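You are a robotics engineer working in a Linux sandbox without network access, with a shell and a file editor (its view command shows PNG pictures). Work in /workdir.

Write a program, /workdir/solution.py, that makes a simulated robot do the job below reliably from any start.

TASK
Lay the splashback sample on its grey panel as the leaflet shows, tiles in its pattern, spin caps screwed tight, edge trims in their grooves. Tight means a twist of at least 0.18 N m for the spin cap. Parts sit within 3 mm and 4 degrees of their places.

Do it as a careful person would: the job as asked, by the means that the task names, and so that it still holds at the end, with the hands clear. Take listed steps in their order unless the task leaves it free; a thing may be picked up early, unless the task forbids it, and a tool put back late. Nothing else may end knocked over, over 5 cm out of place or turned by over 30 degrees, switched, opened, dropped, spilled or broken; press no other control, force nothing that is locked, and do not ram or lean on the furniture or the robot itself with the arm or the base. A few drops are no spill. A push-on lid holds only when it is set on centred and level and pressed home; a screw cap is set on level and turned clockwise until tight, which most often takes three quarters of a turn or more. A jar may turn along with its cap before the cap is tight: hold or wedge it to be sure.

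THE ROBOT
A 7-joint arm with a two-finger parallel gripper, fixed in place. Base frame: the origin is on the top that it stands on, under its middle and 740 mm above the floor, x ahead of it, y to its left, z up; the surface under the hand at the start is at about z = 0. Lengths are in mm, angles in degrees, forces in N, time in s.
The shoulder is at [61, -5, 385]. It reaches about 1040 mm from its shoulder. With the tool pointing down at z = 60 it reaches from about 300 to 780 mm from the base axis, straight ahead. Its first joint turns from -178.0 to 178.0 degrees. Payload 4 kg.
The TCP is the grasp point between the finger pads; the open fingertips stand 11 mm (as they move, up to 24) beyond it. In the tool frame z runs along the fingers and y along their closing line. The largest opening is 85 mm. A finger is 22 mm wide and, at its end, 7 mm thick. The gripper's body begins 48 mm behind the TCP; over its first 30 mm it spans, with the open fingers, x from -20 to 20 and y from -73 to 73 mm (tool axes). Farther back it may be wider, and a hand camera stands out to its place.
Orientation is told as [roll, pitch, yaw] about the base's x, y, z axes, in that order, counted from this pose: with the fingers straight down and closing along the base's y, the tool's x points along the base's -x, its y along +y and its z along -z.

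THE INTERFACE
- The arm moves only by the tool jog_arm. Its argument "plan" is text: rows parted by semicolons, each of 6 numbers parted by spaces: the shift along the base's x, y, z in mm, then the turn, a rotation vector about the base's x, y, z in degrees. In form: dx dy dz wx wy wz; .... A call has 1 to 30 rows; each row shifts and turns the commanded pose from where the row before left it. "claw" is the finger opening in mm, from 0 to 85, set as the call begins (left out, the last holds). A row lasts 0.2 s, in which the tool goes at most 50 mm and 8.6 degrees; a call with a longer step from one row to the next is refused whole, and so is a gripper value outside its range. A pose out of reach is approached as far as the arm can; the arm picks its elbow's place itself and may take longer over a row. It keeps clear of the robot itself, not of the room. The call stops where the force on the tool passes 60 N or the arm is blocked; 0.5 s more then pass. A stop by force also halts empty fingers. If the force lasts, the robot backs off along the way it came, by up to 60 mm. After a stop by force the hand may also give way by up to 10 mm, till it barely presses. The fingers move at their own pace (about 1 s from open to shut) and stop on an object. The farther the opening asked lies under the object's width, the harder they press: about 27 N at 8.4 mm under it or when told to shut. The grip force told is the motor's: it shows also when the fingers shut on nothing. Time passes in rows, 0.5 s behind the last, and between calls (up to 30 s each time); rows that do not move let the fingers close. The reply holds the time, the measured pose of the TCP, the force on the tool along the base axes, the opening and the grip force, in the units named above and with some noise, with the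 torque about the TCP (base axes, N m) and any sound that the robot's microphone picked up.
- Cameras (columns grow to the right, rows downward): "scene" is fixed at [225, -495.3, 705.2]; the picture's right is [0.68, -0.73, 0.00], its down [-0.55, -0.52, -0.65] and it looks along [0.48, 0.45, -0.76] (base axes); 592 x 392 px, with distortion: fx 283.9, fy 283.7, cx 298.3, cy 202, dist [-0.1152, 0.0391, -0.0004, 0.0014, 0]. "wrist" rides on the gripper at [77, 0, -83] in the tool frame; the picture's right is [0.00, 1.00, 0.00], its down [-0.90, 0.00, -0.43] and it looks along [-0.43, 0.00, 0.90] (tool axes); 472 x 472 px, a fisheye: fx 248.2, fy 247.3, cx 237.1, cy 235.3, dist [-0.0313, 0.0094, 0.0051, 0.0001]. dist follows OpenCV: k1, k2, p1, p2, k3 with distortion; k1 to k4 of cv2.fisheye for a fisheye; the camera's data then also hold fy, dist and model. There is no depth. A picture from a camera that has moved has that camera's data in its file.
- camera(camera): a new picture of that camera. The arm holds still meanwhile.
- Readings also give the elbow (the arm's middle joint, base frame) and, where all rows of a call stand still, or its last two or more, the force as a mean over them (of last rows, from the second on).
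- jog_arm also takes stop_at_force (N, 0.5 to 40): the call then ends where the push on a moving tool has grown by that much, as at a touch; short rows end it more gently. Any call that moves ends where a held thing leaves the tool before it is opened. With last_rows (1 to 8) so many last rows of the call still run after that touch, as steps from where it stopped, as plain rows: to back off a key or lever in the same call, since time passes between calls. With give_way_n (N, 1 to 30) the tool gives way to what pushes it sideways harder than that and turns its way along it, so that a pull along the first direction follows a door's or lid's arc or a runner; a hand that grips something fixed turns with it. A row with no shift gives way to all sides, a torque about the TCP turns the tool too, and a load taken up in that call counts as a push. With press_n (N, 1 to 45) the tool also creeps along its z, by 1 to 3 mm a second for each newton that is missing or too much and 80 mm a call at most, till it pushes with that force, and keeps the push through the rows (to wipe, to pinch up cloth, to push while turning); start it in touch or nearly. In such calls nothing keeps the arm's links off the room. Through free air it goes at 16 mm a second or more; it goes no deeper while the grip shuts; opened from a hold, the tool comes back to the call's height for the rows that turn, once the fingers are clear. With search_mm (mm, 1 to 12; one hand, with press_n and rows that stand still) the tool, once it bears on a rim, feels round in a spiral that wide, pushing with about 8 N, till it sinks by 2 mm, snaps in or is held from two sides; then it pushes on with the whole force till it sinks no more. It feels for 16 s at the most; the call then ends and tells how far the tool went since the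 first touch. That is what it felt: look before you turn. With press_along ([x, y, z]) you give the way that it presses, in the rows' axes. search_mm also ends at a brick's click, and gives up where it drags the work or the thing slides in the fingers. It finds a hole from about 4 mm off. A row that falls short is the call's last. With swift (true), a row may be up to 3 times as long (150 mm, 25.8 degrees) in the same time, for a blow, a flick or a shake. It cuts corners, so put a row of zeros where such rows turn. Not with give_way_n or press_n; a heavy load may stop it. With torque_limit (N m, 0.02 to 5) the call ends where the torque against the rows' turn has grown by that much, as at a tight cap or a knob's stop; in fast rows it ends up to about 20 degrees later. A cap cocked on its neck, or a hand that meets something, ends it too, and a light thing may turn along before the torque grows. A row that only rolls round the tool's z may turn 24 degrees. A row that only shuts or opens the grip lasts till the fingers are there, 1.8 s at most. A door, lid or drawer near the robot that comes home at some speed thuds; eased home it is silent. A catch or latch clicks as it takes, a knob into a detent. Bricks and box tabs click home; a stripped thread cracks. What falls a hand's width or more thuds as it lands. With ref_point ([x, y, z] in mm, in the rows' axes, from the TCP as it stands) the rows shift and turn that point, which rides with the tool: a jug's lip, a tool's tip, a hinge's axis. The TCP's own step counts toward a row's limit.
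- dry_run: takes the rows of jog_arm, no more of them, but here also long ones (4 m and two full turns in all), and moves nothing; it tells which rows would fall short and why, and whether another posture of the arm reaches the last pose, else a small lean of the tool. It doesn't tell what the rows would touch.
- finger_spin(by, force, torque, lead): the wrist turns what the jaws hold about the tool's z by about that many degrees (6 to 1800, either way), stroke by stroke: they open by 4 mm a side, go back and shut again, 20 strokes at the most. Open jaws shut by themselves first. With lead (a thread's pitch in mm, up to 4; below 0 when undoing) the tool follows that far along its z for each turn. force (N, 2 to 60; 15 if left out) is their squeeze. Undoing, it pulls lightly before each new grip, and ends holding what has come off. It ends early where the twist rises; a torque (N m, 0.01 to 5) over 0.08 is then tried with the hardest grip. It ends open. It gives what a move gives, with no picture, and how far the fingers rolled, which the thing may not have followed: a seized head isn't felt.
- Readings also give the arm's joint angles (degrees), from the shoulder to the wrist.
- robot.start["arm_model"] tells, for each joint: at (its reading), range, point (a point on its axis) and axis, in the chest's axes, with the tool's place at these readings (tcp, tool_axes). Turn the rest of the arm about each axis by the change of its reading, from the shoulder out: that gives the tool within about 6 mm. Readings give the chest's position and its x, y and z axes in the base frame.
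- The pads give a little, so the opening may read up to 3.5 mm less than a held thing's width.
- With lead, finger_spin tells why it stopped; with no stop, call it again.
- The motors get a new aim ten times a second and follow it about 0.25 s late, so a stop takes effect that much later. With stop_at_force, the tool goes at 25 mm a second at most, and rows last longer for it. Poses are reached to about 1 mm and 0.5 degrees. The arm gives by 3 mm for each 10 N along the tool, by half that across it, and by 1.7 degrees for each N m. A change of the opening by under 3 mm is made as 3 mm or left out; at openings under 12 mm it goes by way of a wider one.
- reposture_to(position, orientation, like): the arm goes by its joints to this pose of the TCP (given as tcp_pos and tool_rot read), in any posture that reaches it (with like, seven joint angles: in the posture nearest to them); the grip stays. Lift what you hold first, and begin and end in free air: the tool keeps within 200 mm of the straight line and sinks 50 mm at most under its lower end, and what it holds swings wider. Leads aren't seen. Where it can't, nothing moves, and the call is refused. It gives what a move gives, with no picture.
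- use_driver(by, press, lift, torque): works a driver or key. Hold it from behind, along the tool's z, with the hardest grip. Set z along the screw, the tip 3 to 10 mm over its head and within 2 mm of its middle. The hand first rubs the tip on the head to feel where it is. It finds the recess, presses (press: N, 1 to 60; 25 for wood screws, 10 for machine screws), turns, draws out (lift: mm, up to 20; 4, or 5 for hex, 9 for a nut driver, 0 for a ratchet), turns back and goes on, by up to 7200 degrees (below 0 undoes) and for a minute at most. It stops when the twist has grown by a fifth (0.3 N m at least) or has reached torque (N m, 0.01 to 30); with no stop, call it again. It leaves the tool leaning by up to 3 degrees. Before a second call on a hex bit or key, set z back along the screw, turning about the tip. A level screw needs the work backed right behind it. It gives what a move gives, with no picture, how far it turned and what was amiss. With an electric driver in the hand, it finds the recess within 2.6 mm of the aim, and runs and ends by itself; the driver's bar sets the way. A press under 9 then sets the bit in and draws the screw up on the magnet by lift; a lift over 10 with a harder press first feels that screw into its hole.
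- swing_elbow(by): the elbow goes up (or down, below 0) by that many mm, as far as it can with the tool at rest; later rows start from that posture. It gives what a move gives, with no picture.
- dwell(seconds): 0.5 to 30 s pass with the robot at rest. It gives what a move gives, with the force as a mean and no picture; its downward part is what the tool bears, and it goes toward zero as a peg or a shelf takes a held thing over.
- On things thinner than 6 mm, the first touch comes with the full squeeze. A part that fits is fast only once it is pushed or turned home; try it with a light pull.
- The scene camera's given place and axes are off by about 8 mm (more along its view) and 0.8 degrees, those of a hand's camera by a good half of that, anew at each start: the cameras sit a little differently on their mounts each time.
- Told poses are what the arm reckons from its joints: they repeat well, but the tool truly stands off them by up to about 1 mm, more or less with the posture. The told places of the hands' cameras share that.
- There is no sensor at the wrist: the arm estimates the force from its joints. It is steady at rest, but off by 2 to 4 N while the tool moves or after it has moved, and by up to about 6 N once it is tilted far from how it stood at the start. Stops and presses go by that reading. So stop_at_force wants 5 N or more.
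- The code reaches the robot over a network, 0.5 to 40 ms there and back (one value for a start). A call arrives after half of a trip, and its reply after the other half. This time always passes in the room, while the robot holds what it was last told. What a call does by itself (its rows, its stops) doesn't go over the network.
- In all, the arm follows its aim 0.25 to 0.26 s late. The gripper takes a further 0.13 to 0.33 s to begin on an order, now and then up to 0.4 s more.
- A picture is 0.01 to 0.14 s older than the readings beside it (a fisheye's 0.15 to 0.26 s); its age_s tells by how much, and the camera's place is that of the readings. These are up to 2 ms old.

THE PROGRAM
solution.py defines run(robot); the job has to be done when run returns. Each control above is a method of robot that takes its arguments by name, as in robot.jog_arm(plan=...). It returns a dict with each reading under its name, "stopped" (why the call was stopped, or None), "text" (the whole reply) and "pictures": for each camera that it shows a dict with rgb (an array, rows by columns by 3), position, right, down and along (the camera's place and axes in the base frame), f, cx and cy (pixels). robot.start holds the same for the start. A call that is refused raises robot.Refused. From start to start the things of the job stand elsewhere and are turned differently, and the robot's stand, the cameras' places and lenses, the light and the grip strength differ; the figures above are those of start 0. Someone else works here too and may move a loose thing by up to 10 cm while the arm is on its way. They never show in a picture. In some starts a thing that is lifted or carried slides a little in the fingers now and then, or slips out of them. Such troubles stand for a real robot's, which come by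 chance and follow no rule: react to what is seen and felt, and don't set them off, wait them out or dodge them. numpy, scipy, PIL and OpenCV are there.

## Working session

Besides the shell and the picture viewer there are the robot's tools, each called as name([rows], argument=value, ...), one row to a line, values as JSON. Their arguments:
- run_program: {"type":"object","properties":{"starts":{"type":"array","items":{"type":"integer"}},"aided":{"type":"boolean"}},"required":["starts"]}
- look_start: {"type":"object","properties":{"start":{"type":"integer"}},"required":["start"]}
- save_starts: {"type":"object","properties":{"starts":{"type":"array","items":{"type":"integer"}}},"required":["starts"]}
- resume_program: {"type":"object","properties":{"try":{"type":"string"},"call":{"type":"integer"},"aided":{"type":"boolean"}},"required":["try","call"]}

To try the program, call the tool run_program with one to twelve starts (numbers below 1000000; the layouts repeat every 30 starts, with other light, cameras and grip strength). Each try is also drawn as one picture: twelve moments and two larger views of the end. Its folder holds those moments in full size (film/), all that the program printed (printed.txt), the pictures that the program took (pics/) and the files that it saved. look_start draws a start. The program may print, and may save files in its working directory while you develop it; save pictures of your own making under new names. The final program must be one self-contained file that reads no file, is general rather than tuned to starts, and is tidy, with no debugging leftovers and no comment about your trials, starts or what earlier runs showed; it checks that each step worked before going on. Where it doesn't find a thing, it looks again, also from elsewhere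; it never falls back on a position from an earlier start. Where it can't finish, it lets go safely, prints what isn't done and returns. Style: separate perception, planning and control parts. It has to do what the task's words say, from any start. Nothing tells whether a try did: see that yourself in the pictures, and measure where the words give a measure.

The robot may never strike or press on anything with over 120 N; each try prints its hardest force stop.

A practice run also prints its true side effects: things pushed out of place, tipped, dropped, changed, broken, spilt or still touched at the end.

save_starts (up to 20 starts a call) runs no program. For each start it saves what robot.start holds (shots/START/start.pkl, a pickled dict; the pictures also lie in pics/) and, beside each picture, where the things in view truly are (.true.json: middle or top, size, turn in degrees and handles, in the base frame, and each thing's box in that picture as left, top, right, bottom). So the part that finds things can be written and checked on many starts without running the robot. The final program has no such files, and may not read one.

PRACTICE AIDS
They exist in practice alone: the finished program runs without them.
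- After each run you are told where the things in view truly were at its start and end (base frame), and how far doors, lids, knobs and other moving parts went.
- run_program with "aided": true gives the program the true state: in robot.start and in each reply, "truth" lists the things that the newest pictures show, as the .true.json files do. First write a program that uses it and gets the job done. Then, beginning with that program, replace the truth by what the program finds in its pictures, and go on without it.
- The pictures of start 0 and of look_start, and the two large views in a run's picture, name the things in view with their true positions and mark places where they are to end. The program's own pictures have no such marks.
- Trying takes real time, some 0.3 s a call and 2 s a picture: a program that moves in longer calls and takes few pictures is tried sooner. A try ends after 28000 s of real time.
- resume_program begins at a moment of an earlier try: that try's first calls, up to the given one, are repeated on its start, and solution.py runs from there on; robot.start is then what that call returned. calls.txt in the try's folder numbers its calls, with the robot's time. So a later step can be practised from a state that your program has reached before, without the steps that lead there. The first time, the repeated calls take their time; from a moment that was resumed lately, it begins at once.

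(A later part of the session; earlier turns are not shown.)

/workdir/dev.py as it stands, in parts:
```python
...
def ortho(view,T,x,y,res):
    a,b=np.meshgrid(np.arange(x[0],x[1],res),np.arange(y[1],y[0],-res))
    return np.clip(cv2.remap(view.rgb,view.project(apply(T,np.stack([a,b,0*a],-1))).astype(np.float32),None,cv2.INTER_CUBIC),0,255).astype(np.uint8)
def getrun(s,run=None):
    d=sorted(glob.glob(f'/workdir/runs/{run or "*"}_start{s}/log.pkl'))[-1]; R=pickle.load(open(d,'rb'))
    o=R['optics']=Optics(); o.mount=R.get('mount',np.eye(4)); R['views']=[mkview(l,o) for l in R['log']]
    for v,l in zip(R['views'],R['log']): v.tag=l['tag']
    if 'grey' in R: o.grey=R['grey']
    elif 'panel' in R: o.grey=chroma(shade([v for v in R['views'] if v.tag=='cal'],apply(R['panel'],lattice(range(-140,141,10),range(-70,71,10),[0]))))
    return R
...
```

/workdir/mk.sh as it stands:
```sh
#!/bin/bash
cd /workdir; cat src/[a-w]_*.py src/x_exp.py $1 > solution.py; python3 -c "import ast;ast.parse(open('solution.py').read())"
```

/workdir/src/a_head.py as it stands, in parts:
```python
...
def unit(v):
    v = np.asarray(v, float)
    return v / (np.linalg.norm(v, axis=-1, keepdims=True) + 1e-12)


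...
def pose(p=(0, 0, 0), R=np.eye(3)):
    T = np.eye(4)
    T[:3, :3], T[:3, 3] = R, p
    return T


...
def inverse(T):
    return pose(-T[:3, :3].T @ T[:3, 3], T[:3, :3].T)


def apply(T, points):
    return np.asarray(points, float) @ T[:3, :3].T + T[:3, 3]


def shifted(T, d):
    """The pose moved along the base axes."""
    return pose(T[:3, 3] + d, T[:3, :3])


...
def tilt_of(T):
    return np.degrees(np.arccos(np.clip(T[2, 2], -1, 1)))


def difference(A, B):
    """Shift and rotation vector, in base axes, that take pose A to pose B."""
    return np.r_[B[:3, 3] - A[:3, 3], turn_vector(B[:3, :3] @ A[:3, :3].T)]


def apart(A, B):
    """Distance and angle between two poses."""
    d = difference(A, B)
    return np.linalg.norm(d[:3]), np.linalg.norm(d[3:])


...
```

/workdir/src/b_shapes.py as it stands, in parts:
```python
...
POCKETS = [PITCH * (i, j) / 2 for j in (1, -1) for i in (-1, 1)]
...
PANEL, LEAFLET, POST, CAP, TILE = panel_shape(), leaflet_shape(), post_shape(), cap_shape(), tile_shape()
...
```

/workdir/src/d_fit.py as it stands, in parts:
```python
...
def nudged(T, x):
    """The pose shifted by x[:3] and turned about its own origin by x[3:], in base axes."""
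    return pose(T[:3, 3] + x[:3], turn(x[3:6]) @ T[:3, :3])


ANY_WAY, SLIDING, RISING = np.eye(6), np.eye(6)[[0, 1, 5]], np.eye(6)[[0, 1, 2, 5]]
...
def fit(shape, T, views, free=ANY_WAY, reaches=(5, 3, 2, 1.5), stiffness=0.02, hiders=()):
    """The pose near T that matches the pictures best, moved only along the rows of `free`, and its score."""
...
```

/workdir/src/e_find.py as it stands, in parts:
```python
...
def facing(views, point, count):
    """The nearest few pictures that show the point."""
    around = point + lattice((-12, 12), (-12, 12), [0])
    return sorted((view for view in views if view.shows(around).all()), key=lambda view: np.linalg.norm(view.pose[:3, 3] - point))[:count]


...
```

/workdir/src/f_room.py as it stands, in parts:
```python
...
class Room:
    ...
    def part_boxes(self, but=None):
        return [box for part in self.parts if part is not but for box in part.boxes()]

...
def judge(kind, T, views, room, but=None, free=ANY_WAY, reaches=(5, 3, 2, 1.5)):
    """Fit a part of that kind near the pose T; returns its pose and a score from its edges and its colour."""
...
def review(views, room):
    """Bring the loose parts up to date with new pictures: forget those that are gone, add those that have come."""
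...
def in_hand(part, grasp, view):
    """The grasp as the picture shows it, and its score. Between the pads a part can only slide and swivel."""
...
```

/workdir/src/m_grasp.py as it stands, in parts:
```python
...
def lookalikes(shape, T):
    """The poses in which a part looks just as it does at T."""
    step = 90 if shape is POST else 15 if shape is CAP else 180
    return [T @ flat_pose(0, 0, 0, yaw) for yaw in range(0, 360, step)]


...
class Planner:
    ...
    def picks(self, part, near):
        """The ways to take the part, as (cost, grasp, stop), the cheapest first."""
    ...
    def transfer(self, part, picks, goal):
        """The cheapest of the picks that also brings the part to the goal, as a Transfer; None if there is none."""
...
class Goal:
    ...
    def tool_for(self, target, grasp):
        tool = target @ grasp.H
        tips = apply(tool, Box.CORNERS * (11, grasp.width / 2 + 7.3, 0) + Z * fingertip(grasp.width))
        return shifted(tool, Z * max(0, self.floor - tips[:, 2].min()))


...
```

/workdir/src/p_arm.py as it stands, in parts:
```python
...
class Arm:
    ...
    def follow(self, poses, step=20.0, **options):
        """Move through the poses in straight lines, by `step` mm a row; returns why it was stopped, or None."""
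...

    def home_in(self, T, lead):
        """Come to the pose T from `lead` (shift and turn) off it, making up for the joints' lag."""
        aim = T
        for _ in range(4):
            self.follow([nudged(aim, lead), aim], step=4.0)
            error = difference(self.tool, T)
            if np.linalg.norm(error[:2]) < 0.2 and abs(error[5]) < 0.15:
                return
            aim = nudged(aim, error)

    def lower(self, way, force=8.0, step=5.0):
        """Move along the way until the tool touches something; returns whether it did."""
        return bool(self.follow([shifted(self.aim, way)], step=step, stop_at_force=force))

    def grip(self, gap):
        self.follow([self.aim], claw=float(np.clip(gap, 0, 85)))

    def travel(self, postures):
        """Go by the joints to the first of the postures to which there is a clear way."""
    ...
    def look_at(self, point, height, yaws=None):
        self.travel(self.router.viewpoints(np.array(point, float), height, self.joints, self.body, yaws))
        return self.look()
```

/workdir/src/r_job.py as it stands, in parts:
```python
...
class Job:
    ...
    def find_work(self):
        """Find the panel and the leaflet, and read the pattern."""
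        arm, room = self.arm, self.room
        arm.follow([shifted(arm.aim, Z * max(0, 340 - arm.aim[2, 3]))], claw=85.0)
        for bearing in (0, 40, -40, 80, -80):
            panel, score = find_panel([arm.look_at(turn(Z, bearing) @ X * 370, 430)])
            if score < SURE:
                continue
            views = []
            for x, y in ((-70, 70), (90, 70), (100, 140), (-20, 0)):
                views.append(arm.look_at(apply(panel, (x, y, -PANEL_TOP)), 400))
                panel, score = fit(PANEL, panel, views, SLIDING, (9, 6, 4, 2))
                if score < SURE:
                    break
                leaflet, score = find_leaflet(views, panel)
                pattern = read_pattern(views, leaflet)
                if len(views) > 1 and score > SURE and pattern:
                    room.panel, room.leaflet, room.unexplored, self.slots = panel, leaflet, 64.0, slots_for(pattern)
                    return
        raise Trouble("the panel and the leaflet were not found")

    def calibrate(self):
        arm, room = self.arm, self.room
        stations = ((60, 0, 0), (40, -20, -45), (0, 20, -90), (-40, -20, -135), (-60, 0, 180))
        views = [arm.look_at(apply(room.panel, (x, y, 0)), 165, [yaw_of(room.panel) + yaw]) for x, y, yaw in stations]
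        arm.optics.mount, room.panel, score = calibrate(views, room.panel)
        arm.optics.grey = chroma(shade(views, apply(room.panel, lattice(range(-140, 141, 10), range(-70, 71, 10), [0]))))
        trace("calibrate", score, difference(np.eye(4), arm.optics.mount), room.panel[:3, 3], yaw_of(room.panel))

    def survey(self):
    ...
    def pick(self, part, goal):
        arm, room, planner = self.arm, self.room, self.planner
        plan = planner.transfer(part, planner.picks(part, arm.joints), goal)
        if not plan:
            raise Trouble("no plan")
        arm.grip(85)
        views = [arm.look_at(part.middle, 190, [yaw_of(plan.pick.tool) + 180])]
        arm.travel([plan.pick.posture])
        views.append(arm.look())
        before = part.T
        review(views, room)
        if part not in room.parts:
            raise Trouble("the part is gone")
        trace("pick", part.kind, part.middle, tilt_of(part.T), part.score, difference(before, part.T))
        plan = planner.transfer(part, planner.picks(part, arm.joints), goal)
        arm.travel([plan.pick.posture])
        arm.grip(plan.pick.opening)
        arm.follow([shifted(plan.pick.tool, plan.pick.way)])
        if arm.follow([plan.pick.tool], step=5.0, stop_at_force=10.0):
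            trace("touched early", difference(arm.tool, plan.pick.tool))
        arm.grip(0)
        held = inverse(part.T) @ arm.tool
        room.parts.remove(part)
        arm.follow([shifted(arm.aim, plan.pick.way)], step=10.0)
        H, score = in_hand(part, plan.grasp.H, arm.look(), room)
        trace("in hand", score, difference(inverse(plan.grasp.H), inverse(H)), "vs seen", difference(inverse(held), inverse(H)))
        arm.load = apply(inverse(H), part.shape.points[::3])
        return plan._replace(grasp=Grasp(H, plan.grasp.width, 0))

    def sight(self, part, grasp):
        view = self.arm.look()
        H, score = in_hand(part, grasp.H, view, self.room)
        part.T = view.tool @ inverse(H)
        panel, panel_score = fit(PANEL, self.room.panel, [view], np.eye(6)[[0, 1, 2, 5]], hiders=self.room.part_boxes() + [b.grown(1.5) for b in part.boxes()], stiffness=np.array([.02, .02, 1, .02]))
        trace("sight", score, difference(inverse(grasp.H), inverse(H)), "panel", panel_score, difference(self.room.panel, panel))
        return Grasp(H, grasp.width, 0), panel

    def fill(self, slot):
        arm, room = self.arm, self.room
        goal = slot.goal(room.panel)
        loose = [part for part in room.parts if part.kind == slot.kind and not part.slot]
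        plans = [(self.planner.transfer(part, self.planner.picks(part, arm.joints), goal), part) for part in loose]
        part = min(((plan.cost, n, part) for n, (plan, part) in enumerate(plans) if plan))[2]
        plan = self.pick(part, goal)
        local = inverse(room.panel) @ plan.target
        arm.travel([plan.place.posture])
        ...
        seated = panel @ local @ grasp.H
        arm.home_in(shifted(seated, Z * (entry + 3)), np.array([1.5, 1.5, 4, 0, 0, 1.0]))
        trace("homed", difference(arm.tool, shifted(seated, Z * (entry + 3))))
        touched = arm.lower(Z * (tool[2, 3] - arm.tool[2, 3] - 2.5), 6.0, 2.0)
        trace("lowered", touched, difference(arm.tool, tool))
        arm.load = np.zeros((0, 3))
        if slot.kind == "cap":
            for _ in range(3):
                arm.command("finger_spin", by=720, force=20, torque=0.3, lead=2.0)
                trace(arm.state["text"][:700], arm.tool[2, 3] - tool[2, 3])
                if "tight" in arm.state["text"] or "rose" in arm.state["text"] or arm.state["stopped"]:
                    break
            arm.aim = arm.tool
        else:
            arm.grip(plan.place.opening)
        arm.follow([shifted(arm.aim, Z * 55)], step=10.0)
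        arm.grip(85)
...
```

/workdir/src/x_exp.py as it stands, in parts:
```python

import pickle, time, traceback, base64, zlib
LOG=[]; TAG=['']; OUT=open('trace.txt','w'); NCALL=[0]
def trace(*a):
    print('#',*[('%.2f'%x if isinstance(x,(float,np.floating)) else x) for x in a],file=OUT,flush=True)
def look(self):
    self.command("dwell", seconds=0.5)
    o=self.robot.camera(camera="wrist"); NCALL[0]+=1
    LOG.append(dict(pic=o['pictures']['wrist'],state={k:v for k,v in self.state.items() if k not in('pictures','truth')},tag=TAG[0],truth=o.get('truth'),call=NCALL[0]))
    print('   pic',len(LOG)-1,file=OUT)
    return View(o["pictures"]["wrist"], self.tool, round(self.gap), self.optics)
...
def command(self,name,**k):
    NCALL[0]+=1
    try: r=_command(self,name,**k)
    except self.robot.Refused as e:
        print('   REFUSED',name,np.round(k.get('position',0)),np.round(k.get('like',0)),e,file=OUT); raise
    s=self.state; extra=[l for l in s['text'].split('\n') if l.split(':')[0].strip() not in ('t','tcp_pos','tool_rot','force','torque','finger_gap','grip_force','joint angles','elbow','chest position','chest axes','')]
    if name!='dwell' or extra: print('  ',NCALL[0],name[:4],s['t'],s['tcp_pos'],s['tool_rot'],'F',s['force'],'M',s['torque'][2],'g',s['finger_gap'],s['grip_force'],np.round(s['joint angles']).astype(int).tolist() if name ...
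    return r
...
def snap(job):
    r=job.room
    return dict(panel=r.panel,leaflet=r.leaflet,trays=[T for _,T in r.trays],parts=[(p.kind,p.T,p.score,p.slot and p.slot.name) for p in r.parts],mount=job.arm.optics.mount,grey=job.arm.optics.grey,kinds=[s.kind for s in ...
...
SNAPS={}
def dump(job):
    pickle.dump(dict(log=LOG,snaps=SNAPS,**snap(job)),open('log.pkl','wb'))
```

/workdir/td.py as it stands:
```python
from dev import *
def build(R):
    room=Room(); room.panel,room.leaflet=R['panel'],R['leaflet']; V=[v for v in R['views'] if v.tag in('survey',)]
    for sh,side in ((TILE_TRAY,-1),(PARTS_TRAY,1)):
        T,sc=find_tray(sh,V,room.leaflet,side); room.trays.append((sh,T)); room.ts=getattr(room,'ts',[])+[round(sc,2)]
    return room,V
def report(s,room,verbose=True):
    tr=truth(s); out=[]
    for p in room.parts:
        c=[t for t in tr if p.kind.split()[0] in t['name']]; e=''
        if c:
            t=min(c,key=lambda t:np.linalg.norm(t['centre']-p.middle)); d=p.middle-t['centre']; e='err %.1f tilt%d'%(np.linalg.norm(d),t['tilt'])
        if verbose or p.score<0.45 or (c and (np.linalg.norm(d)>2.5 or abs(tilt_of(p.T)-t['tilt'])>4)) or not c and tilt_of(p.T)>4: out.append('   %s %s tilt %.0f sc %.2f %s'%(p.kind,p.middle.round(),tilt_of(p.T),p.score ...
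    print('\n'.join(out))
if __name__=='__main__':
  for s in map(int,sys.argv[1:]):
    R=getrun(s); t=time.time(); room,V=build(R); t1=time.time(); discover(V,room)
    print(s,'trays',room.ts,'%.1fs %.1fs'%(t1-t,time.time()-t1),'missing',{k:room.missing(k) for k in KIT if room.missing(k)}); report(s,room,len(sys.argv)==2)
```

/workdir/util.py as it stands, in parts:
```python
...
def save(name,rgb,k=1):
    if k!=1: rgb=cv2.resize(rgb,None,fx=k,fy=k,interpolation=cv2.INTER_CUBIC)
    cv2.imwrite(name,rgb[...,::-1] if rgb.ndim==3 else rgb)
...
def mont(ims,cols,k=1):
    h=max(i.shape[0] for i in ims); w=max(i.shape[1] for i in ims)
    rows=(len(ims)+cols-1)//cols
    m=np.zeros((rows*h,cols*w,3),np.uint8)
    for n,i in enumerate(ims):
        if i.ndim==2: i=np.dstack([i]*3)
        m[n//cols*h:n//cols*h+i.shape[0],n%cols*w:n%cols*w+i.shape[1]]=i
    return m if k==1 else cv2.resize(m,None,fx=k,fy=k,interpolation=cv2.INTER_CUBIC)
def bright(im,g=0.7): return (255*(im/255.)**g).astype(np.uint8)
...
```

View /workdir/v/a.png

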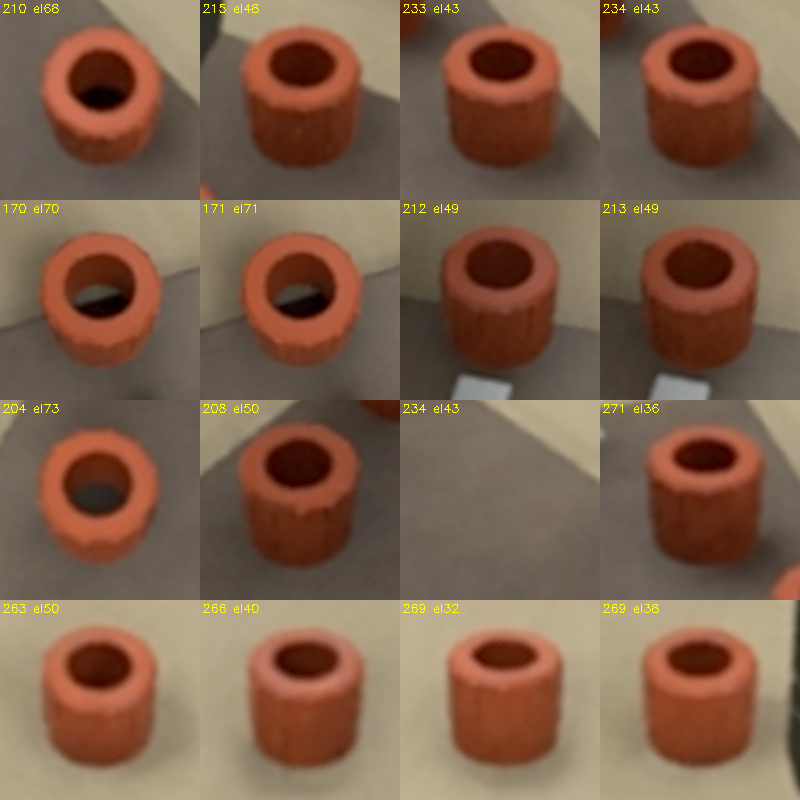

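```bash
cd /workdir && python3 - <<'E'
s=open('src/x_exp.py').read()
s=s.replace('''' '.join(extra)[:300]''','''re.sub(r'joints allow.*?\\]|mean force.*?\\]|the commanded pose.*?got\\.?','',' '.join(extra))[:420]''').replace('import pickle,','import re, pickle,')
s=s.replace("if name!='dwell' or extra:","if name!='dwell' or 'heard' in s['text']:")
s+='''
def true_near(p,name=''):
    tr=LOG[-1].get('truth') or []
    c=[t for t in tr if name in t['name']]
    if not c: return None
    t=min(c,key=lambda t:np.linalg.norm(np.array(t['centre'])-p)); return {k:t[k] for k in t if k in('centre','yaw','tilt','size','foot_top_z')}
'''
open('src/x_exp.py','w').write(s)
s=open('src/r_job.py').read()
s=s.replace('''                panel, score = fit(PANEL, panel, views, SLIDING, (9, 6, 4, 2))
''','''                panel, score = calibrate(views, panel)
''')
s=s.replace("arm.optics.mount, room.panel, score = calibrate(views, room.panel)","room.panel, score = calibrate(views, room.panel)")
s=s.replace("arm.look(), room)","arm.look())").replace("in_hand(part, grasp.H, view, self.room)","in_hand(part, grasp.H, view)")
s=s.replace("H, score = in_hand(part, plan.grasp.H, arm.look())","H, score = in_hand(part, plan.grasp.H, arm.look())\n        trace('truth',true_near(arm.tool[:3,3],part.kind.split()[-1]),apply(arm.tool@inverse(H),part.shape.middle),arm.gap)")
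i=s.index('    def fill(')
s=s[:i]
open('src/r_job.py','w').write(s)
s=open('src/p_arm.py').read()
s=s.replace('''    def home_in(self, T, lead):
        """Come to the pose T from `lead` (shift and turn) off it, making up for the joints' lag."""
        aim = T
        for _ in range(4):
            self.follow([nudged(aim, lead), aim], step=4.0)
''','''    def home_in(self, T):
        """Come down to the pose T, always by the same way, so that the joints' lag can be made up for."""
        aim = T
        for _ in range(4):
            self.follow([nudged(aim, np.array([2, 2, 7, 0, 0, 1.0])), shifted(aim, Z * 5), aim], step=4.0)
''')
s=s.replace('''            if np.linalg.norm(error[:2]) < 0.2''','''            trace('lag',error)
            if np.linalg.norm(error[:2]) < 0.2''')
open('src/p_arm.py','w').write(s)
E
cat > e3.py <<'E'
def fill(self, slot):
    arm, room = self.arm, self.room
    goal = slot.goal(room.panel)
    loose = [part for part in room.parts if part.kind == slot.kind and not part.slot]
    plans = [(self.planner.transfer(part, self.planner.picks(part, arm.joints), goal), part) for part in loose]
    plans=[(plan.cost, n, part) for n, (plan, part) in enumerate(plans) if plan]
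    if not plans: trace('NO PLAN'); return
    part = min(plans)[2]
    plan = self.pick(part, goal)
    local = inverse(room.panel) @ plan.target
    arm.travel([plan.place.posture])
    grasp, panel = self.sight(part, plan.grasp)
    entry = {"post": 5.5, "cap": 28}.get(slot.kind, 37.5 if slot.shape is TILE else 6)
    arm.follow([shifted(panel @ local @ grasp.H, Z * (entry + 9))], step=10.0)
    grasp, panel = self.sight(part, plan.grasp)
    trace('truth',true_near(arm.tool[:3,3],part.kind.split()[-1] if slot.shape is not TILE else 'tile'),part.middle,tilt_of(part.T))
    tool = slot.goal(panel).tool_for(panel @ local, grasp)
    seated = panel @ local @ grasp.H
    arm.home_in(shifted(seated, Z * (entry + 4)))
    touched = arm.lower(Z * (tool[2, 3] - arm.tool[2, 3] - 2.5), 6.0, 2.0)
    trace("lowered", touched, difference(arm.tool, tool))
    if slot.shape not in (TILE,CAP):
        arm.command('jog_arm',plan='0 0 0 0 0 0;0 0 0 0 0 0',press_n=12,search_mm=3,press_along=[0,0,-1]); arm.aim=arm.tool
        trace("searched", difference(arm.tool, tool))
    if slot.shape is TILE:
        for d in ((.7,0),(-.7,0),(0,.7),(0,-.7),(.7,.7),(-.7,-.7),(.7,-.7),(-.7,.7)):
            if arm.tool[2,3]-tool[2,3]<20: break
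            arm.home_in(shifted(seated, Z * (entry + 3)+panel[:3,:2]@d))
            touched = arm.lower(Z * (tool[2, 3] - arm.tool[2, 3] - 2.5), 6.0, 2.0)
            trace("pecked", touched, difference(arm.tool, tool))
    arm.load = np.zeros((0, 3))
    if slot.kind == "cap":
        arm.look(); trace('truth',true_near(arm.tool[:3,3],'cap'))
        for _ in range(2):
            arm.command("finger_spin", by=720, force=20, torque=0.3, lead=2.0)
            trace(arm.state["text"][-400:].replace('\n',' | '), arm.tool[2, 3] - tool[2, 3])
            if "tight" in arm.state["text"] or "rose" in arm.state["text"] or arm.state["stopped"]:
                break
        arm.aim = arm.tool
    else:
        arm.grip(plan.place.opening)
    arm.follow([shifted(arm.aim, Z * 55)], step=10.0)
    arm.grip(85)
    view = arm.look()
    panel, _ = fit(PANEL, room.panel, [view], SLIDING, hiders=room.part_boxes())
    want = min(lookalikes(part.shape, panel @ slot.local), key=lambda T: apart(T, plan.target)[1])
    T, score = judge(part.kind, want, [view], room)
    trace("RESULT", slot.name, score, difference(np.eye(4), inverse(want) @ T),apply(want,part.shape.middle),true_near(want[:3,3],part.kind.split()[-1] if slot.shape is not TILE else 'tile'))
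    part.T, part.slot = room.panel @ slot.local, slot
    room.parts.append(part)

def run(robot):
    job=Job(robot)
    try:
        TAG[0]='high'; job.find_work(); TAG[0]='cal'; job.calibrate(); TAG[0]='survey'; job.survey()
        for slot in job.slots:
            TAG[0]=slot.name; SNAPS[slot.name]=snap(job); trace('=====',slot.name,NCALL[0])
            for k in range(2):
                try: fill(job,slot); break
                except Trouble as e:
                    trace('TROUBLE',e); arm=job.arm; arm.load=np.zeros((0,3)); arm.grip(85); p=arm.tool[:3,3]*(1,1,0)
                    arm.follow([shifted(arm.aim,Z*40)]); review([arm.look_at(p,250),arm.look_at(p+(50,30,0),230)],job.room)
    except Exception: traceback.print_exc(file=OUT); print(traceback.format_exc()[-300:])
    dump(job)
E
./mk.sh e3.py
```

```text
(no output)
```

run_program(starts=[6,23], aided=true)

```text
start 6: the program ran to its end; ended at 1370 s after 728 calls; force stops 0; side effects: none; picture: runs/010_start6/film.png
truly, at the start (base frame, mm): cement backer panel middle [317.0, 165.0, 12.0], turned -89.0 degrees; green splashback tile middle [170.0, 571.0, 10.0], turned -4.0 degrees; cream splashback tile middle [270.0, 500.0, 14.0], turned -1.0 degrees; blue splashback tile middle [250.0, 409.0, 14.0], turned 17.0 degrees; cream splashback tile middle [383.0, 499.0, 14.0], turned -1.0 degrees; blue splashback tile middle [383.0, 416.0, 14.0], turned -1.0 degrees; green splashback tile middle [384.0, 582.0, 14.0], turned -1.0 degrees; blue splashback tile middle [496.0, 415.0, 14.0], turned -1.0 degrees; green splashback tile middle [547.0, 618.0, 13.0], turned -73.0 degrees; cream splashback tile middle [496.0, 498.0, 14.0], turned -1.0 degrees; spacer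 post middle [251.0, -145.0, 31.0], turned -87.0 degrees; spacer post middle [304.0, -191.0, 31.0], turned 63.0 degrees; spacer post middle [358.0, -115.0, 31.0], turned 70.0 degrees; spacer post middle [523.0, -262.0, 31.0], turned -173.0 degrees; short edge trim middle [544.0, -135.0, 21.0], turned 173.0 degrees; short edge trim middle [423.0, -181.0, 23.0], turned 3.0 degrees
truly, at the end (base frame, mm): cement backer panel middle [316.0, 165.0, 12.0], turned -89.0 degrees; green splashback tile middle [171.0, 573.0, 10.0], turned -4.0 degrees; cream splashback tile middle [314.0, 269.0, 29.0], turned -89.0 degrees; blue splashback tile middle [316.0, 164.0, 29.0], turned -90.0 degrees; cream splashback tile middle [371.0, 62.0, 29.0], turned -89.0 degrees; blue splashback tile middle [368.0, 271.0, 29.0], turned -89.0 degrees; green splashback tile middle [317.0, 61.0, 29.0], turned 90.0 degrees; blue splashback tile middle [262.0, 61.0, 29.0], turned -90.0 degrees; green splashback tile middle [255.0, 277.0, 29.0], turned 94.0 degrees; cream splashback tile middle [317.0, 269.0, 39.0], turned 105.0 degrees; spacer post middle [289.0, 113.0, 40.0], turned 0.0 degrees; spacer post middle [288.0, 216.0, 40.0], turned -179.0 degrees; spacer post middle [343.0, 113.0, 40.0], turned 91.0 degrees; spacer post middle [343.0, 216.0, 40.0], turned -89.0 degrees; short edge trim middle [323.0, 4.0, 34.0], turned 0.0 degrees; short edge trim middle [307.0, 360.0, 6.0], turned -3.0 degrees

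start 23: the program ran to its end; ended at 1512 s after 707 calls; force stops 0; side effects: none; picture: runs/010_start23/film.png
truly, at the start (base frame, mm): cement backer panel middle [360.0, -41.0, 12.0], turned -138.0 degrees; green splashback tile middle [588.0, 359.0, 14.0], turned 151.0 degrees; cream splashback tile middle [536.0, 271.0, 14.0], turned -35.0 degrees; blue splashback tile middle [499.0, 183.0, 14.0], turned -43.0 degrees; cream splashback tile middle [638.0, 168.0, 14.0], turned -43.0 degrees; blue splashback tile middle [582.0, 107.0, 14.0], turned -43.0 degrees; green splashback tile middle [694.0, 229.0, 14.0], turned -43.0 degrees; blue splashback tile middle [665.0, 31.0, 14.0], turned -43.0 degrees; green splashback tile middle [785.0, 165.0, 14.0], turned 81.0 degrees; cream splashback tile middle [751.0, 47.0, 14.0], turned -34.0 degrees; spacer post middle [50.0, -171.0, 31.0], turned -11.0 degrees; spacer post middle [135.0, -265.0, 31.0], turned -138.0 degrees; spacer post middle [100.0, -228.0, 31.0], turned -116.0 degrees; spacer post middle [286.0, -400.0, 31.0], turned 39.0 degrees; short edge trim middle [60.0, -319.0, 23.0], turned -48.0 degrees; short edge trim middle [162.0, -362.0, 23.0], turned -48.0 degrees
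truly, at the end (base frame, mm): cement backer panel middle [359.0, -41.0, 12.0], turned -138.0 degrees; green splashback tile middle [395.0, -81.0, 29.0], turned 42.0 degrees; cream splashback tile middle [434.0, 30.0, 29.0], turned -136.0 degrees; blue splashback tile middle [359.0, -40.0, 29.0], turned -138.0 degrees; cream splashback tile middle [320.0, -150.0, 29.0], turned -137.0 degrees; blue splashback tile middle [471.0, -11.0, 29.0], turned -137.0 degrees; green splashback tile middle [283.0, -110.0, 29.0], turned -138.0 degrees; blue splashback tile middle [246.0, -69.0, 29.0], turned -139.0 degrees; green splashback tile middle [785.0, 165.0, 14.0], turned 81.0 degrees; cream splashback tile middle [323.0, -1.0, 29.0], turned 42.0 degrees; spacer post middle [303.0, -55.0, 40.0], turned 42.0 degrees; spacer post middle [339.0, -95.0, 40.0], turned -48.0 degrees; spacer post middle [379.0, 14.0, 40.0], turned -48.0 degrees; spacer post middle [415.0, -26.0, 40.0], turned 132.0 degrees; short edge trim middle [237.0, -144.0, 36.0], turned -49.0 degrees; short edge trim middle [481.0, 76.0, 36.0], turned -47.0 degrees
```

```bash
cd /workdir && sed -n '/===== far left post/,/===== far right post/p' runs/010_start6/trace.txt | grep -A12 'sight' | tail -22 | cut -c1-420; grep -E '^# (=====|lowered|searched|pecked|TROUBLE|NO PLAN|RESULT)' runs/010_start6/trace.txt | sed "s/'size.*'yaw'/yaw/; s/, 'foot.*//" | cut -c1-170
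```

```text
# sight 0.40 [ 0.4  -0.08  0.02 -0.04 -0.01  0.01] panel 0.85 [ 0.69 -0.23  0.04  0.    0.    0.01]
   75 jog_ 143.9 [343.2, 216.6, 76.8] [0.0, 0.0, -44.4] F [-1.0, -0.1, 0.3] M 0.11 g 12.7 27.6    
   pic 21
# sight 0.40 [ 0.49 -0.34  0.04 -0.05  0.02 -0.01] panel 0.81 [ 0.54 -0.4   0.01  0.    0.    0.01]
# truth {'centre': [343.0, 217.0, 54.0], 'size': [26.0, 26.0, 43.0], 'yaw': -89.0, 'tilt': 0, 'foot_top_z': [33.0, 76.0]} [343.48 216.54  55.  ] 0.12
   78 jog_ 146.4 [343.1, 216.2, 71.6] [0.0, 0.0, -44.3] F [0.1, -0.5, 0.9] M 0.07 g 12.7 27.1    
# lag [-0.03 -0.1   0.11 -0.11  0.05 -0.08]
   79 jog_ 148.3 [343.2, 216.3, 63.1] [0.0, 0.0, -44.3] F [-0.7, -1.0, 1.3] M 0.02 g 12.7 26.4  {'stop_at_force': 6.0} stopped in row 6: the force on the tool changed by as much as was asked; the commanded pose now lies on the row's line, as far along as the tool got  stopped in row 6: the force on the tool changed by as much as was asked; 
# lowered True [-0.13 -0.2  -0.89 -0.11  0.05 -0.08]
   80 jog_ 155.1 [342.2, 217.2, 63.5] [0.0, -1.1, -44.7] F [0.5, -1.0, 1.0] M -0.08 g 12.7 26.9  {'press_n': 12, 'search_mm': 3, 'press_along': [0, 0, -1]} stopped in row 2: it sank and bears again, or is held from two sides; the commanded pose is now the measured one   the tool went since the first touch: [-1.2, 0.6, 0.3] stopped in row 2: it sank and bears again, or is held from two sides; the commanded pose is now
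# searched [ 0.87 -1.1  -1.29  0.66  0.84  0.32]
   81 jog_ 156.2 [342.2, 217.2, 63.4] [0.0, -1.1, -44.7] F [0.3, -0.5, 0.7] M -0.1 g 21.7 0.2  {'claw': 22.0}   
   82 jog_ 157.9 [341.7, 216.7, 118.6] [0.0, -1.0, -44.7] F [0.0, 1.0, -1.2] M -0.05 g 21.7 0.1    
   83 jog_ 159.4 [341.9, 216.9, 118.6] [0.0, -1.0, -44.7] F [0.0, 0.5, -0.9] M -0.08 g 85.1 0.0  {'claw': 85.0}   
   pic 22
# RESULT far left post 0.53 [-0.47  0.37 -0.6   0.37  0.12  0.2 ] [343.2  216.04  40.  ] {'centre': [343.0, 217.0, 40.0], 'size': [26.0, 26.0, 43.0], 'yaw': -89.0, 'tilt': 0, 'foot_top_z': [19.0, 62.0]}
# ===== far left post 53
# lowered True [-0.13 -0.2  -0.89 -0.11  0.05 -0.08]
# searched [ 0.87 -1.1  -1.29  0.66  0.84  0.32]
# RESULT far left post 0.53 [-0.47  0.37 -0.6   0.37  0.12  0.2 ] [343.2  216.04  40.  ] {'centre': [343.0, 217.0, 40.0], yaw: -89.0, 'tilt': 0
# ===== far right post 85
# lowered True [-0.28 -0.31 -7.47  0.22  0.09  0.24]
# searched [ 1.12 -2.01 -2.97  1.63  0.94  0.44]
# RESULT far right post 0.53 [-0.15 -0.6  -0.49  0.01  0.35 -0.12] [344.08 112.5   40.  ] {'centre': [344.0, 114.0, 40.0], yaw: 91.0, 'tilt': 0
# ===== near left post 117
# lowered True [-0.47 -0.36 -0.51 -0.2  -0.11  0.18]
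# searched [-0.47 -0.46 -0.41 -0.27 -0.75  0.58]
# RESULT near left post 0.56 [-1.42  0.5  -0.88  0.32  0.17  0.48] [289.15 215.71  40.  ] {'centre': [290.0, 217.0, 40.0], yaw: -180.0, 'tilt': 0
# ===== near right post 153
# lowered True [-0.95  0.14 -0.28  0.01  0.05  0.01]
# searched [-1.95  0.74 -0.48 -0.16 -1.42 -0.17]
# RESULT near right post 0.60 [-0.23 -0.78  1.44  0.62  0.12 -0.37] [289.53 112.13  40.  ] {'centre': [291.0, 112.0, 40.0], yaw: 1.0, 'tilt': 0
# ===== centre tile of the middle row 186
# lowered True [ 0.49 -0.54  0.93 -0.03  0.17  0.11]
# RESULT centre tile of the middle row 0.79 [-0.45 -0.44 -1.98  0.25 -0.11 -0.04] [315.94 164.66  29.  ] {'centre': [316.0, 165.0, 29.0], yaw: -89.0, 'tilt': 0
# ===== left tile of the middle row 219
# lowered True [ 0.44  0.03 -6.63 -0.25  0.03  0.41]
# RESULT left tile of the middle row 0.73 [-0.1  -0.23 -0.62  0.02 -0.01 -0.1 ] [314.93 268.77  29.  ] {'centre': [315.0, 269.0, 29.0], yaw: -90.0, 'tilt': 0
# ===== right tile of the middle row 250
# lowered True [ -0.7   -0.34 -33.33  -0.28   0.    -0.22]
# pecked True [ -0.2    0.06 -32.93  -0.18   0.11  -0.42]
# pecked True [ -0.2   -0.94 -32.83  -0.18   0.11  -0.12]
# pecked True [-0.9   1.06 -0.63  0.02  0.11  0.08]
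# RESULT right tile of the middle row 0.67 [-1.18 -0.23 -3.18  0.42  4.96 -0.17] [316.79  60.34  29.  ] {'centre': [318.0, 62.0, 29.0], yaw: 91.0, 'tilt': 0
# ===== centre tile of the far row 295
# lowered False [ 0.69 -0.88  2.41  0.07 -0.21 -0.13]
# RESULT centre tile of the far row 0.00 [-1.32 -2.75  4.89  1.56 -0.81  0.13] [370.32 165.5   29.  ] {'centre': [316.0, 166.0, 29.0], yaw: -89.0, 'tilt': 0
# ===== left tile of the far row 330
# lowered False [ 0.06 -0.04  1.6  -0.03 -0.11  0.08]
# RESULT left tile of the far row 0.64 [ 1.21  0.55 -0.44  0.37 -2.99  0.06] [369.04 268.27  29.  ] {'centre': [369.0, 271.0, 29.0], yaw: -89.0, 'tilt': 0
# ===== right tile of the far row 362
# lowered False [-0.28 -0.21  1.96  0.13 -0.54 -0.05]
# RESULT right tile of the far row 0.70 [-0.26 -0.06  0.94 -0.35  2.75  0.38] [371.14  60.56  29.  ] {'centre': [372.0, 62.0, 29.0], yaw: -89.0, 'tilt': 0
# ===== centre tile of the near row 394
# TROUBLE the arm was stopped on its way
# NO PLAN
# ===== left tile of the near row 425
# lowered False [-0.08 -0.    2.16  0.14 -0.01  0.11]
# RESULT left tile of the near row 0.59 [-0.39 -0.46 -1.24 -2.    0.84  0.1 ] [260.93 267.37  29.  ] {'centre': [261.0, 278.0, 29.0], yaw: 91.0, 'tilt': 0
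# ===== right tile of the near row 461
# lowered True [-0.    0.43  0.52 -0.05  0.07 -0.17]
# RESULT right tile of the near row 0.71 [-0.94 -0.4  -1.02  0.37  0.74 -0.41] [263.86  59.64  29.  ] {'centre': [263.0, 62.0, 29.0], yaw: -90.0, 'tilt': 0
# ===== far left cap 491
# lowered True [ -0.42  -0.17 -31.4   -0.08   0.32   0.27]
# RESULT far left cap 0.00 [-0.82 -0.07 -2.42 -0.59  0.29  0.  ] [342.43 216.68  45.  ] None
# ===== far right cap 526
# lowered True [ -0.22   0.42 -15.09  -0.08   0.04   0.12]
# RESULT far right cap 0.30 [-0.29 -0.88  3.86  0.57  0.78 -1.87] [343.19 113.24  45.  ] None
# ===== near left cap 557
# lowered True [ -1.54   0.85 -15.28   0.09   0.31   0.13]
# RESULT near left cap 0.24 [-0.06 -2.48  1.55  0.49  4.4  -0.58] [287.68 217.62  45.  ] None
# ===== near right cap 591
# lowered True [ -0.84   0.28 -14.03   0.13  -0.35   0.08]
# RESULT near right cap 0.26 [-0.43 -0.3  -1.35 -4.23 -4.35 -0.27] [289.33 113.28  45.  ] None
# ===== long trim 623
# lowered True [ 0.5  -0.18 -8.34 -0.09  0.07 -0.28]
# searched [-1.8   1.32 -0.44  0.32 -0.61  0.24]
# RESULT long trim 0.73 [ 3.69  0.92  1.16 -0.75  0.31 -0.51] [399.77 165.86  30.5 ] {'centre': [544.0, -135.0, 21.0], yaw: 173.0, 'tilt': 7
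# ===== left trim 657
# lowered True [ 1.96  0.51 -8.19  0.04 -0.32 -0.23]
# searched [ 1.06 -0.39 -7.89 -0.26 -0.24 -3.03]
# RESULT left trim 0.08 [-2.45 -0.26  1.38 -0.14 -2.06  1.11] [313.01 324.78  30.5 ] {'centre': [307.0, 360.0, 6.0], yaw: -3.0, 'tilt': 90
# ===== right trim 692
# lowered True [-0.11  0.51 -6.22 -0.01  0.03  0.08]
# searched [ 0.69  1.91 -0.72 -1.07  0.63 -0.18]
# RESULT right trim 0.68 [-2.86 -0.92 -5.2   0.08 -3.54 -0.43] [316.93   6.2   30.5 ] {'centre': [323.0, 4.0, 34.0], yaw: 0.0, 'tilt': 2
```

View /workdir/runs/010_start23/film.png

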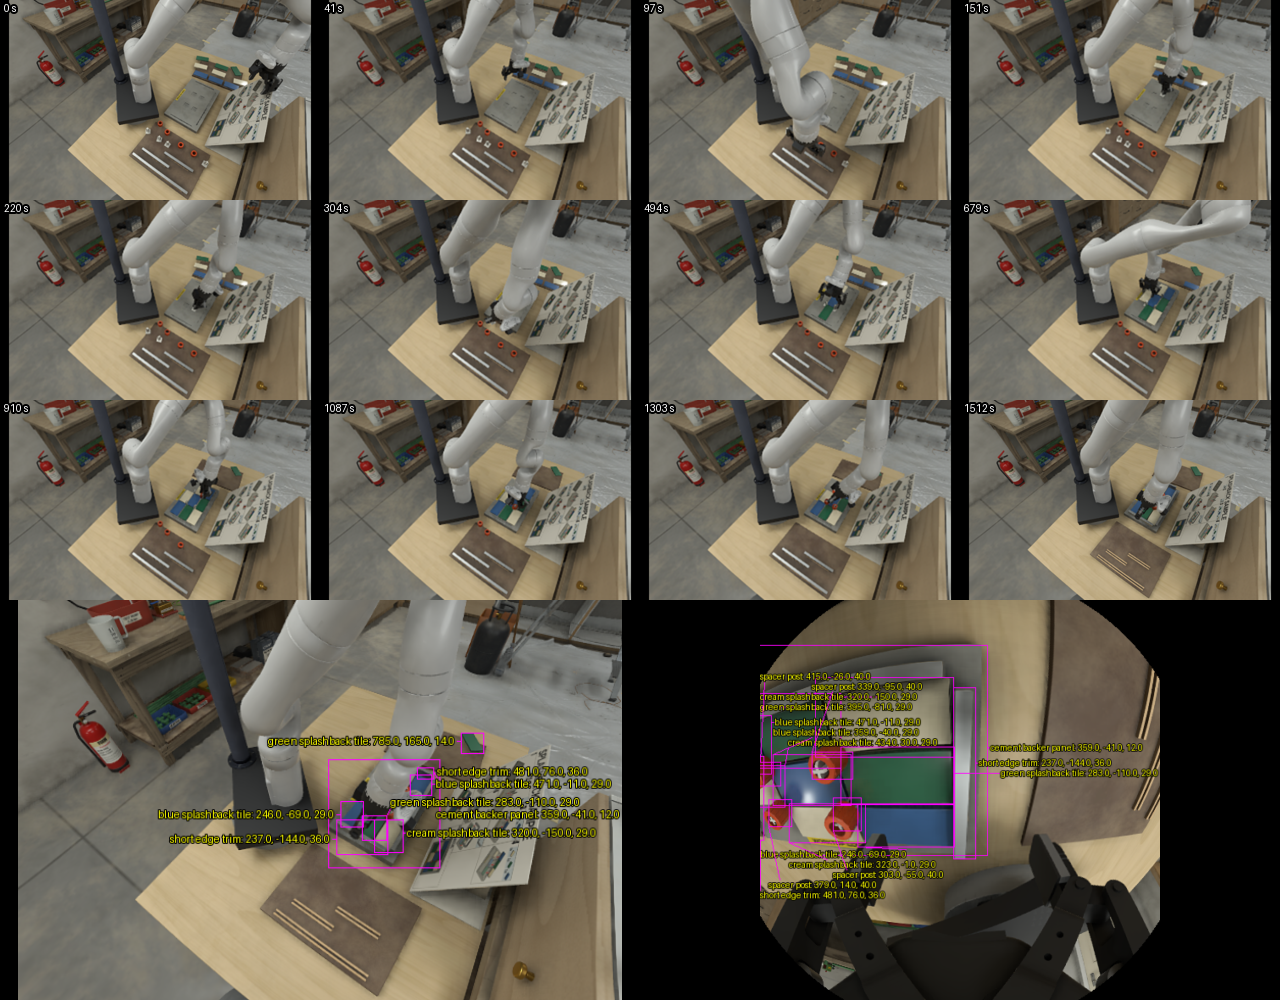

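```bash
cd /workdir && grep -E '^# (=====|lowered|searched|pecked|TROUBLE|NO PLAN|RESULT)' runs/010_start23/trace.txt | sed "s/{'centre.*//" | cut -c1-100 | paste -sd' ' | sed 's/# ===== /\n/g; s/# RESULT[^0-9]*/R /g; s/  */ /g' | cut -c1-330; for s in 6 23; do sed -n '/===== far left cap/,/===== near left cap/p' runs/010_start$s/trace.txt | grep -E 'fing|lowered|^# (sight|in hand|pick)' | grep -v '^# .*|' | cut -c1-400; done
```

```text
far left post 53 # lowered True [ 0.24 0.39 -1.11 -0.3 0.01 -0.27] # searched [-0.36 1.69 -1.41 -1.1 -0.06 -0.17] R 0.57 [ 0.19 1.17 -0.62 0.27 -0.17 0.58] [415.68 -25.4 40. ] 
far right post 90 # lowered True [-0.02 -0.41 -0.9 0.19 0.02 -0.33] # searched [-0.12 0.99 -1.1 -0.9 -0.35 -0.64] R 0.63 [-0.05 0.59 0.55 -0.05 -0.2 0.41] [339.37 -95.42 40. ] 
near left post 122 # lowered True [-0.28 -0.47 -5.39 -0.09 0.12 0.2 ] # searched [-0.98 0.93 -1.19 -0.91 -0.96 -1.05] R 0.62 [ 0.06 0.69 -0.39 0.2 0.09 1.4 ] [379.65 14.11 40. ] 
near right post 157 # lowered True [-0.03 -0.03 -0.28 0.33 0.03 0.09] # searched [ 0.47 -0.63 -0.38 1.12 1.39 0.55] R 0.67 [ 1.32 -0.33 -0.82 0.27 -0.18 -0.74] [302.95 -55.82 40. ] 
centre tile of the middle row 192 # lowered True [-0.17 -0.56 1.23 -0.19 0.26 -0.08] R 0.82 [-0.23 -0.4 -2.09 -0.16 0.56 0.04] [359.83 -40.47 29 
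left tile of the middle row 225 # lowered True [ 0.34 -0.35 0.48 0.16 0.2 -0.07] R 0.75 [-0.11 0.39 -0.83 0.07 0.01 0.05] [436.24 29.75 29. 
right tile of the middle row 256 # lowered False [-0.42 0.06 1.01 0.05 -0.08 0.16] R 0.70 [ 1.08 0.47 -1.76 6.34 -1.57 0.14] [ 283.23 -110.35 
centre tile of the far row 290 # lowered False [-0.57 -0.49 1.33 0.06 0.12 -0.32] R 0.74 [-1.03 0.99 -1.93 1.09 -0.83 0.37] [395.81 -80.26 29. 
left tile of the far row 323 # lowered True [-0.76 -0.09 1.9 -0.14 -0.2 -0.19] R 0.78 [ 0.26 -0.12 0.9 0.24 -0.11 0.49] [472.86 -9.95 29. ] 
right tile of the far row 354 # lowered True [ 0.15 0.28 0.86 0.32 -0.24 0.11] R 0.81 [-0.05 0.28 1.01 -0.2 0.37 -0.08] [ 319.52 -150.33 29. 
centre tile of the near row 386 # lowered False [-0.2 0.36 1.17 0.42 0.27 -0.29] R 0.76 [ 0.33 -0.5 0.23 -0.34 -0.59 -0.16] [323.2 -0.92 29. 
left tile of the near row 421 # NO PLAN 
right tile of the near row 421 # lowered False [ 0.38 0.42 1.14 0.33 0.26 -0.15] R 0.78 [ 0.62 0.12 -1.16 0.47 -0.58 -0.68] [246.62 -71.23 29. 
far left cap 457 # lowered True [ -0.23 0.18 -13.26 -0.13 -0.12 -0.07] R 0.33 [-0.75 0.91 4.6 -1.4 0.47 -0.27] [416.23 -25.33 45. ] None 
far right cap 493 # lowered True [ 0.8 0.81 -15.7 -0.12 0.22 -0.14] R 0.28 [-1.57 0.56 6.28 -0. -0.44 -0.12] [339.48 -95.27 45. ] None 
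near left cap 526 # lowered True [ -0.5 0.26 -14.96 -0. -0.09 -0.24] R 0.34 [ 0.01 0.17 5.35 -0.4 1.47 1.08] [379.19 14.61 45. ] None 
near right cap 562 # lowered True [ -1.04 0.85 -15.49 0.11 -0.01 0.08] R 0.14 [-0.23 1.03 -4.01 0.24 0.47 -2.11] [302.25 -55.43 45. ] None 
long trim 594 # lowered True [-0.36 0.06 -3.74 0.2 -0.42 0.09] # searched [ 1.74 -2.44 1.46 -0.32 0.59 0.3 ] R 0.62 [ 7.92 -2.91 2.01 0.91 8.04 -0.32] [ 418.67 -106.18 30.5 ] 
left trim 627 # TROUBLE the part is gone # lowered True [-0.78 0.04 -2.68 -0.05 -0.29 -0.08] # searched [-4.98 -4.66 -1.48 0.03 0.34 1.83] R 0.00 [ 5.33 0.08 -22.51 -8.42 -7.56 -0.57] [475.95 68.07 30.5 ] 
right trim 677 # lowered True [-0.26 0.39 -1.66 -0.19 -0.34 0.11] # searched [ 0.24 -1.41 1.64 -0.39 -0.26 0.34] R 0.67 [-1.35 -0.05 0.39 -1.57 2.27 -0.94] [ 241.96 -148.66 30.5 ] 
# pick cap [446.75 -61.77  22.83] 2.48 0.59 [ 1.4  -0.11  0.05  1.28 -3.85 -0.42]
# in hand 0.52 [-0.59  0.68 -0.85  0.06 -2.89  0.  ] vs seen [-0.43  0.99 -1.66 -0.01 -3.01 -0.07]
# sight 0.51 [-0.1   0.03 -0.04 -0.    0.01 -0.  ] panel 0.75 [-0.24 -0.26  0.08  0.    0.    0.05]
# sight 0.59 [ 0.06 -0.02  0.03 -0.03 -0.03 -0.  ] panel 0.74 [-0.19 -0.34  0.15  0.    0.    0.06]
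# lowered True [ -0.42  -0.17 -31.4   -0.08   0.32   0.27]
   522 fing 856.5 [342.3, 215.6, 95.3] [-2.4, 1.4, 165.3] F [-0.1, -0.1, 0.6] M -0.01 g 0.0 16.6  {'by': 720, 'force': 20, 'torque': 0.3, 'lead': 2.0} the grip shut on nothing  fingers rolled: 240.0 strokes: 2 stopped: the grip shut on nothing
# pick cap [ 467.65 -227.39   22.6 ] 0.39 0.62 [-0.51  0.01 -0.18 -0.    1.43  0.61]
# in hand 0.50 [ 0.84 -0.12  0.09 -0.01 -0.02 -0.  ] vs seen [ 0.48 -0.32 -0.42 -0.13  0.01 -0.14]
# sight 0.53 [ 0.4   0.5   0.07  0.06 -0.04  0.  ] panel 0.86 [-0.67  0.69  0.05  0.    0.    0.01]
# sight 0.53 [ 0.21  0.21  0.01 -0.    0.09 -0.  ] panel 0.85 [-0.77  0.94  0.43  0.    0.    0.02]
# lowered True [ -0.22   0.42 -15.09  -0.08   0.04   0.12]
   552 fing 960.1 [343.0, 113.4, 74.7] [-0.5, 0.1, 135.5] F [2.5, -0.5, 0.4] M 0.06 g 41.2 0.1  {'by': 720, 'force': 20, 'torque': 0.3, 'lead': 2.0}   fingers rolled: 720.0 strokes: 6
   553 fing 1022.3 [343.4, 112.8, 69.3] [-1.2, -0.5, 134.6] F [-0.3, -0.6, -0.5] M 0.0 g 40.9 0.1  {'by': 720, 'force': 20, 'torque': 0.3, 'lead': 2.0}   fingers rolled: 720.0 strokes: 6
# pick cap [ 246.85 -342.75   22.97] 1.02 0.66 [-1.18 -0.34  2.97 -0.95 -0.36  1.5 ]
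# in hand 0.59 [ 0.38  0.31  0.2   0.04 -0.22  0.  ] vs seen [ 0.39  0.33 -0.25  0.18 -0.13  0.07]
# sight 0.45 [-0.18 -0.42 -0.08 -0.07 -0.13 -0.  ] panel 0.79 [-0.27 -0.14  0.15  0.    0.   -0.  ]
# sight 0.50 [-0.23 -0.07 -0.11 -0.01 -0.   -0.  ] panel 0.79 [-0.65 -0.39  0.16  0.    0.    0.02]
# lowered True [ -0.23   0.18 -13.26  -0.13  -0.12  -0.07]
   488 fing 849.5 [415.4, -25.6, 73.3] [-0.5, -0.2, -3.1] F [0.4, 0.1, 0.8] M -0.03 g 40.8 0.0  {'by': 720, 'force': 20, 'torque': 0.3, 'lead': 2.0}   fingers rolled: 720.0 strokes: 5
   489 fing 910.0 [415.7, -25.2, 67.7] [-1.0, 0.2, -3.5] F [-0.3, -0.8, -0.1] M 0.04 g 40.8 0.1  {'by': 720, 'force': 20, 'torque': 0.3, 'lead': 2.0}   fingers rolled: 720.0 strokes: 5
# pick cap [ 196.59 -286.15   23.37] 0.68 0.62 [ 0.54 -0.69  3.37  0.67 -0.09  0.93]
# in hand 0.63 [ 0.15  0.12  0.14  0.05 -0.02  0.  ] vs seen [ 0.51  0.85 -0.2   0.02 -0.02  0.18]
# sight 0.52 [-0.12 -0.26 -0.    0.05 -0.03  0.  ] panel 0.84 [ 0.14  0.37  0.38  0.    0.   -0.09]
# sight 0.56 [ 0.18 -0.02 -0.01  0.05 -0.03 -0.  ] panel 0.83 [ 0.13  0.55  0.39  0.    0.   -0.05]
# lowered True [  0.8    0.81 -15.7   -0.12   0.22  -0.14]
   521 fing 1024.7 [339.7, -95.4, 74.2] [-0.1, -0.3, 27.3] F [-0.8, -0.2, 0.9] M 0.06 g 41.2 0.0  {'by': 720, 'force': 20, 'torque': 0.3, 'lead': 2.0}   fingers rolled: 720.0 strokes: 6
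   522 fing 1087.1 [339.6, -95.2, 68.4] [-0.5, -0.1, 27.5] F [-0.7, -0.8, 0.6] M 0.13 g 41.2 0.1  {'by': 720, 'force': 20, 'torque': 0.3, 'lead': 2.0}   fingers rolled: 720.0 strokes: 6
```

```bash
cd /workdir && cat > t1.py <<'E'
from td import *
R=getrun(23); V=R['views']; ims=[]
print([(n,v.tag) for n,v in enumerate(V) if 'cap' in v.tag or 'trim' in v.tag][::3])
P=R['panel']
for x,y in POCKETS:
    c=apply(P,(x,y,22)); F=[v for v in facing([v for v in V if 'trim' in v.tag],c,30)]; el=[np.degrees(np.arcsin(unit(v.pose[:3,3]-c)[2])) for v in F]
    pick=[v for v,e in zip(F,el) if e<50][:2]+F[:2]
    for v in pick:
        d=unit(c-v.pose[:3,3]); r=unit(np.cross(d,Z)); u=np.cross(r,d); T=pose(c,np.array([r,u,-d]).T)
        im=bright(ortho(v,T,(-30,30),(-30,30),0.3),0.75).copy(); cv2.putText(im,'%d el%d'%(np.linalg.norm(c-v.pose[:3,3]),np.degrees(np.arcsin(-d[2]))),(2,12),0,0.4,(255,255,0)); ims.append(im)
    print([ (round(fit(CAP,P@pose((x,y,z)),pick,np.eye(6)[:3])[0][2,3]-24,1),round(fit(CAP,P@pose((x,y,z)),pick,np.eye(6)[:3])[1],2)) for z in (10,14,18,22,26)])
save('v/a.png',mont(ims,4))
E
python3 t1.py
```

```text
[(89, 'far left cap'), (92, 'far left cap'), (95, 'far left cap'), (98, 'far right cap'), (101, 'far right cap'), (104, 'near left cap'), (107, 'near left cap'), (110, 'near right cap'), (113, 'near right cap'), (116, 'near right cap'), (119, 'long trim'), (122, 'long trim'), (125, 'left trim'), (128, 'left trim'), (131, 'left trim'), (134, 'right trim'), (137, 'right trim')]
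[(np.float64(12.3), 0.57), (np.float64(12.3), 0.56), (np.float64(12.3), 0.55), (np.float64(18.3), 0.25), (np.float64(25.4), 0.19)]
[(np.float64(12.7), 0.55), (np.float64(13.0), 0.55), (np.float64(18.9), 0.29), (np.float64(23.9), 0.24), (np.float64(24.5), 0.2)]
[(np.float64(8.7), 0.29), (np.float64(16.9), 0.58), (np.float64(18.6), 0.59), (np.float64(23.2), 0.31), (np.float64(24.1), 0.3)]
[(np.float64(9.6), 0.32), (np.float64(12.0), 0.29), (np.float64(22.0), 0.61), (np.float64(22.3), 0.61), (np.float64(23.9), 0.37)]
```

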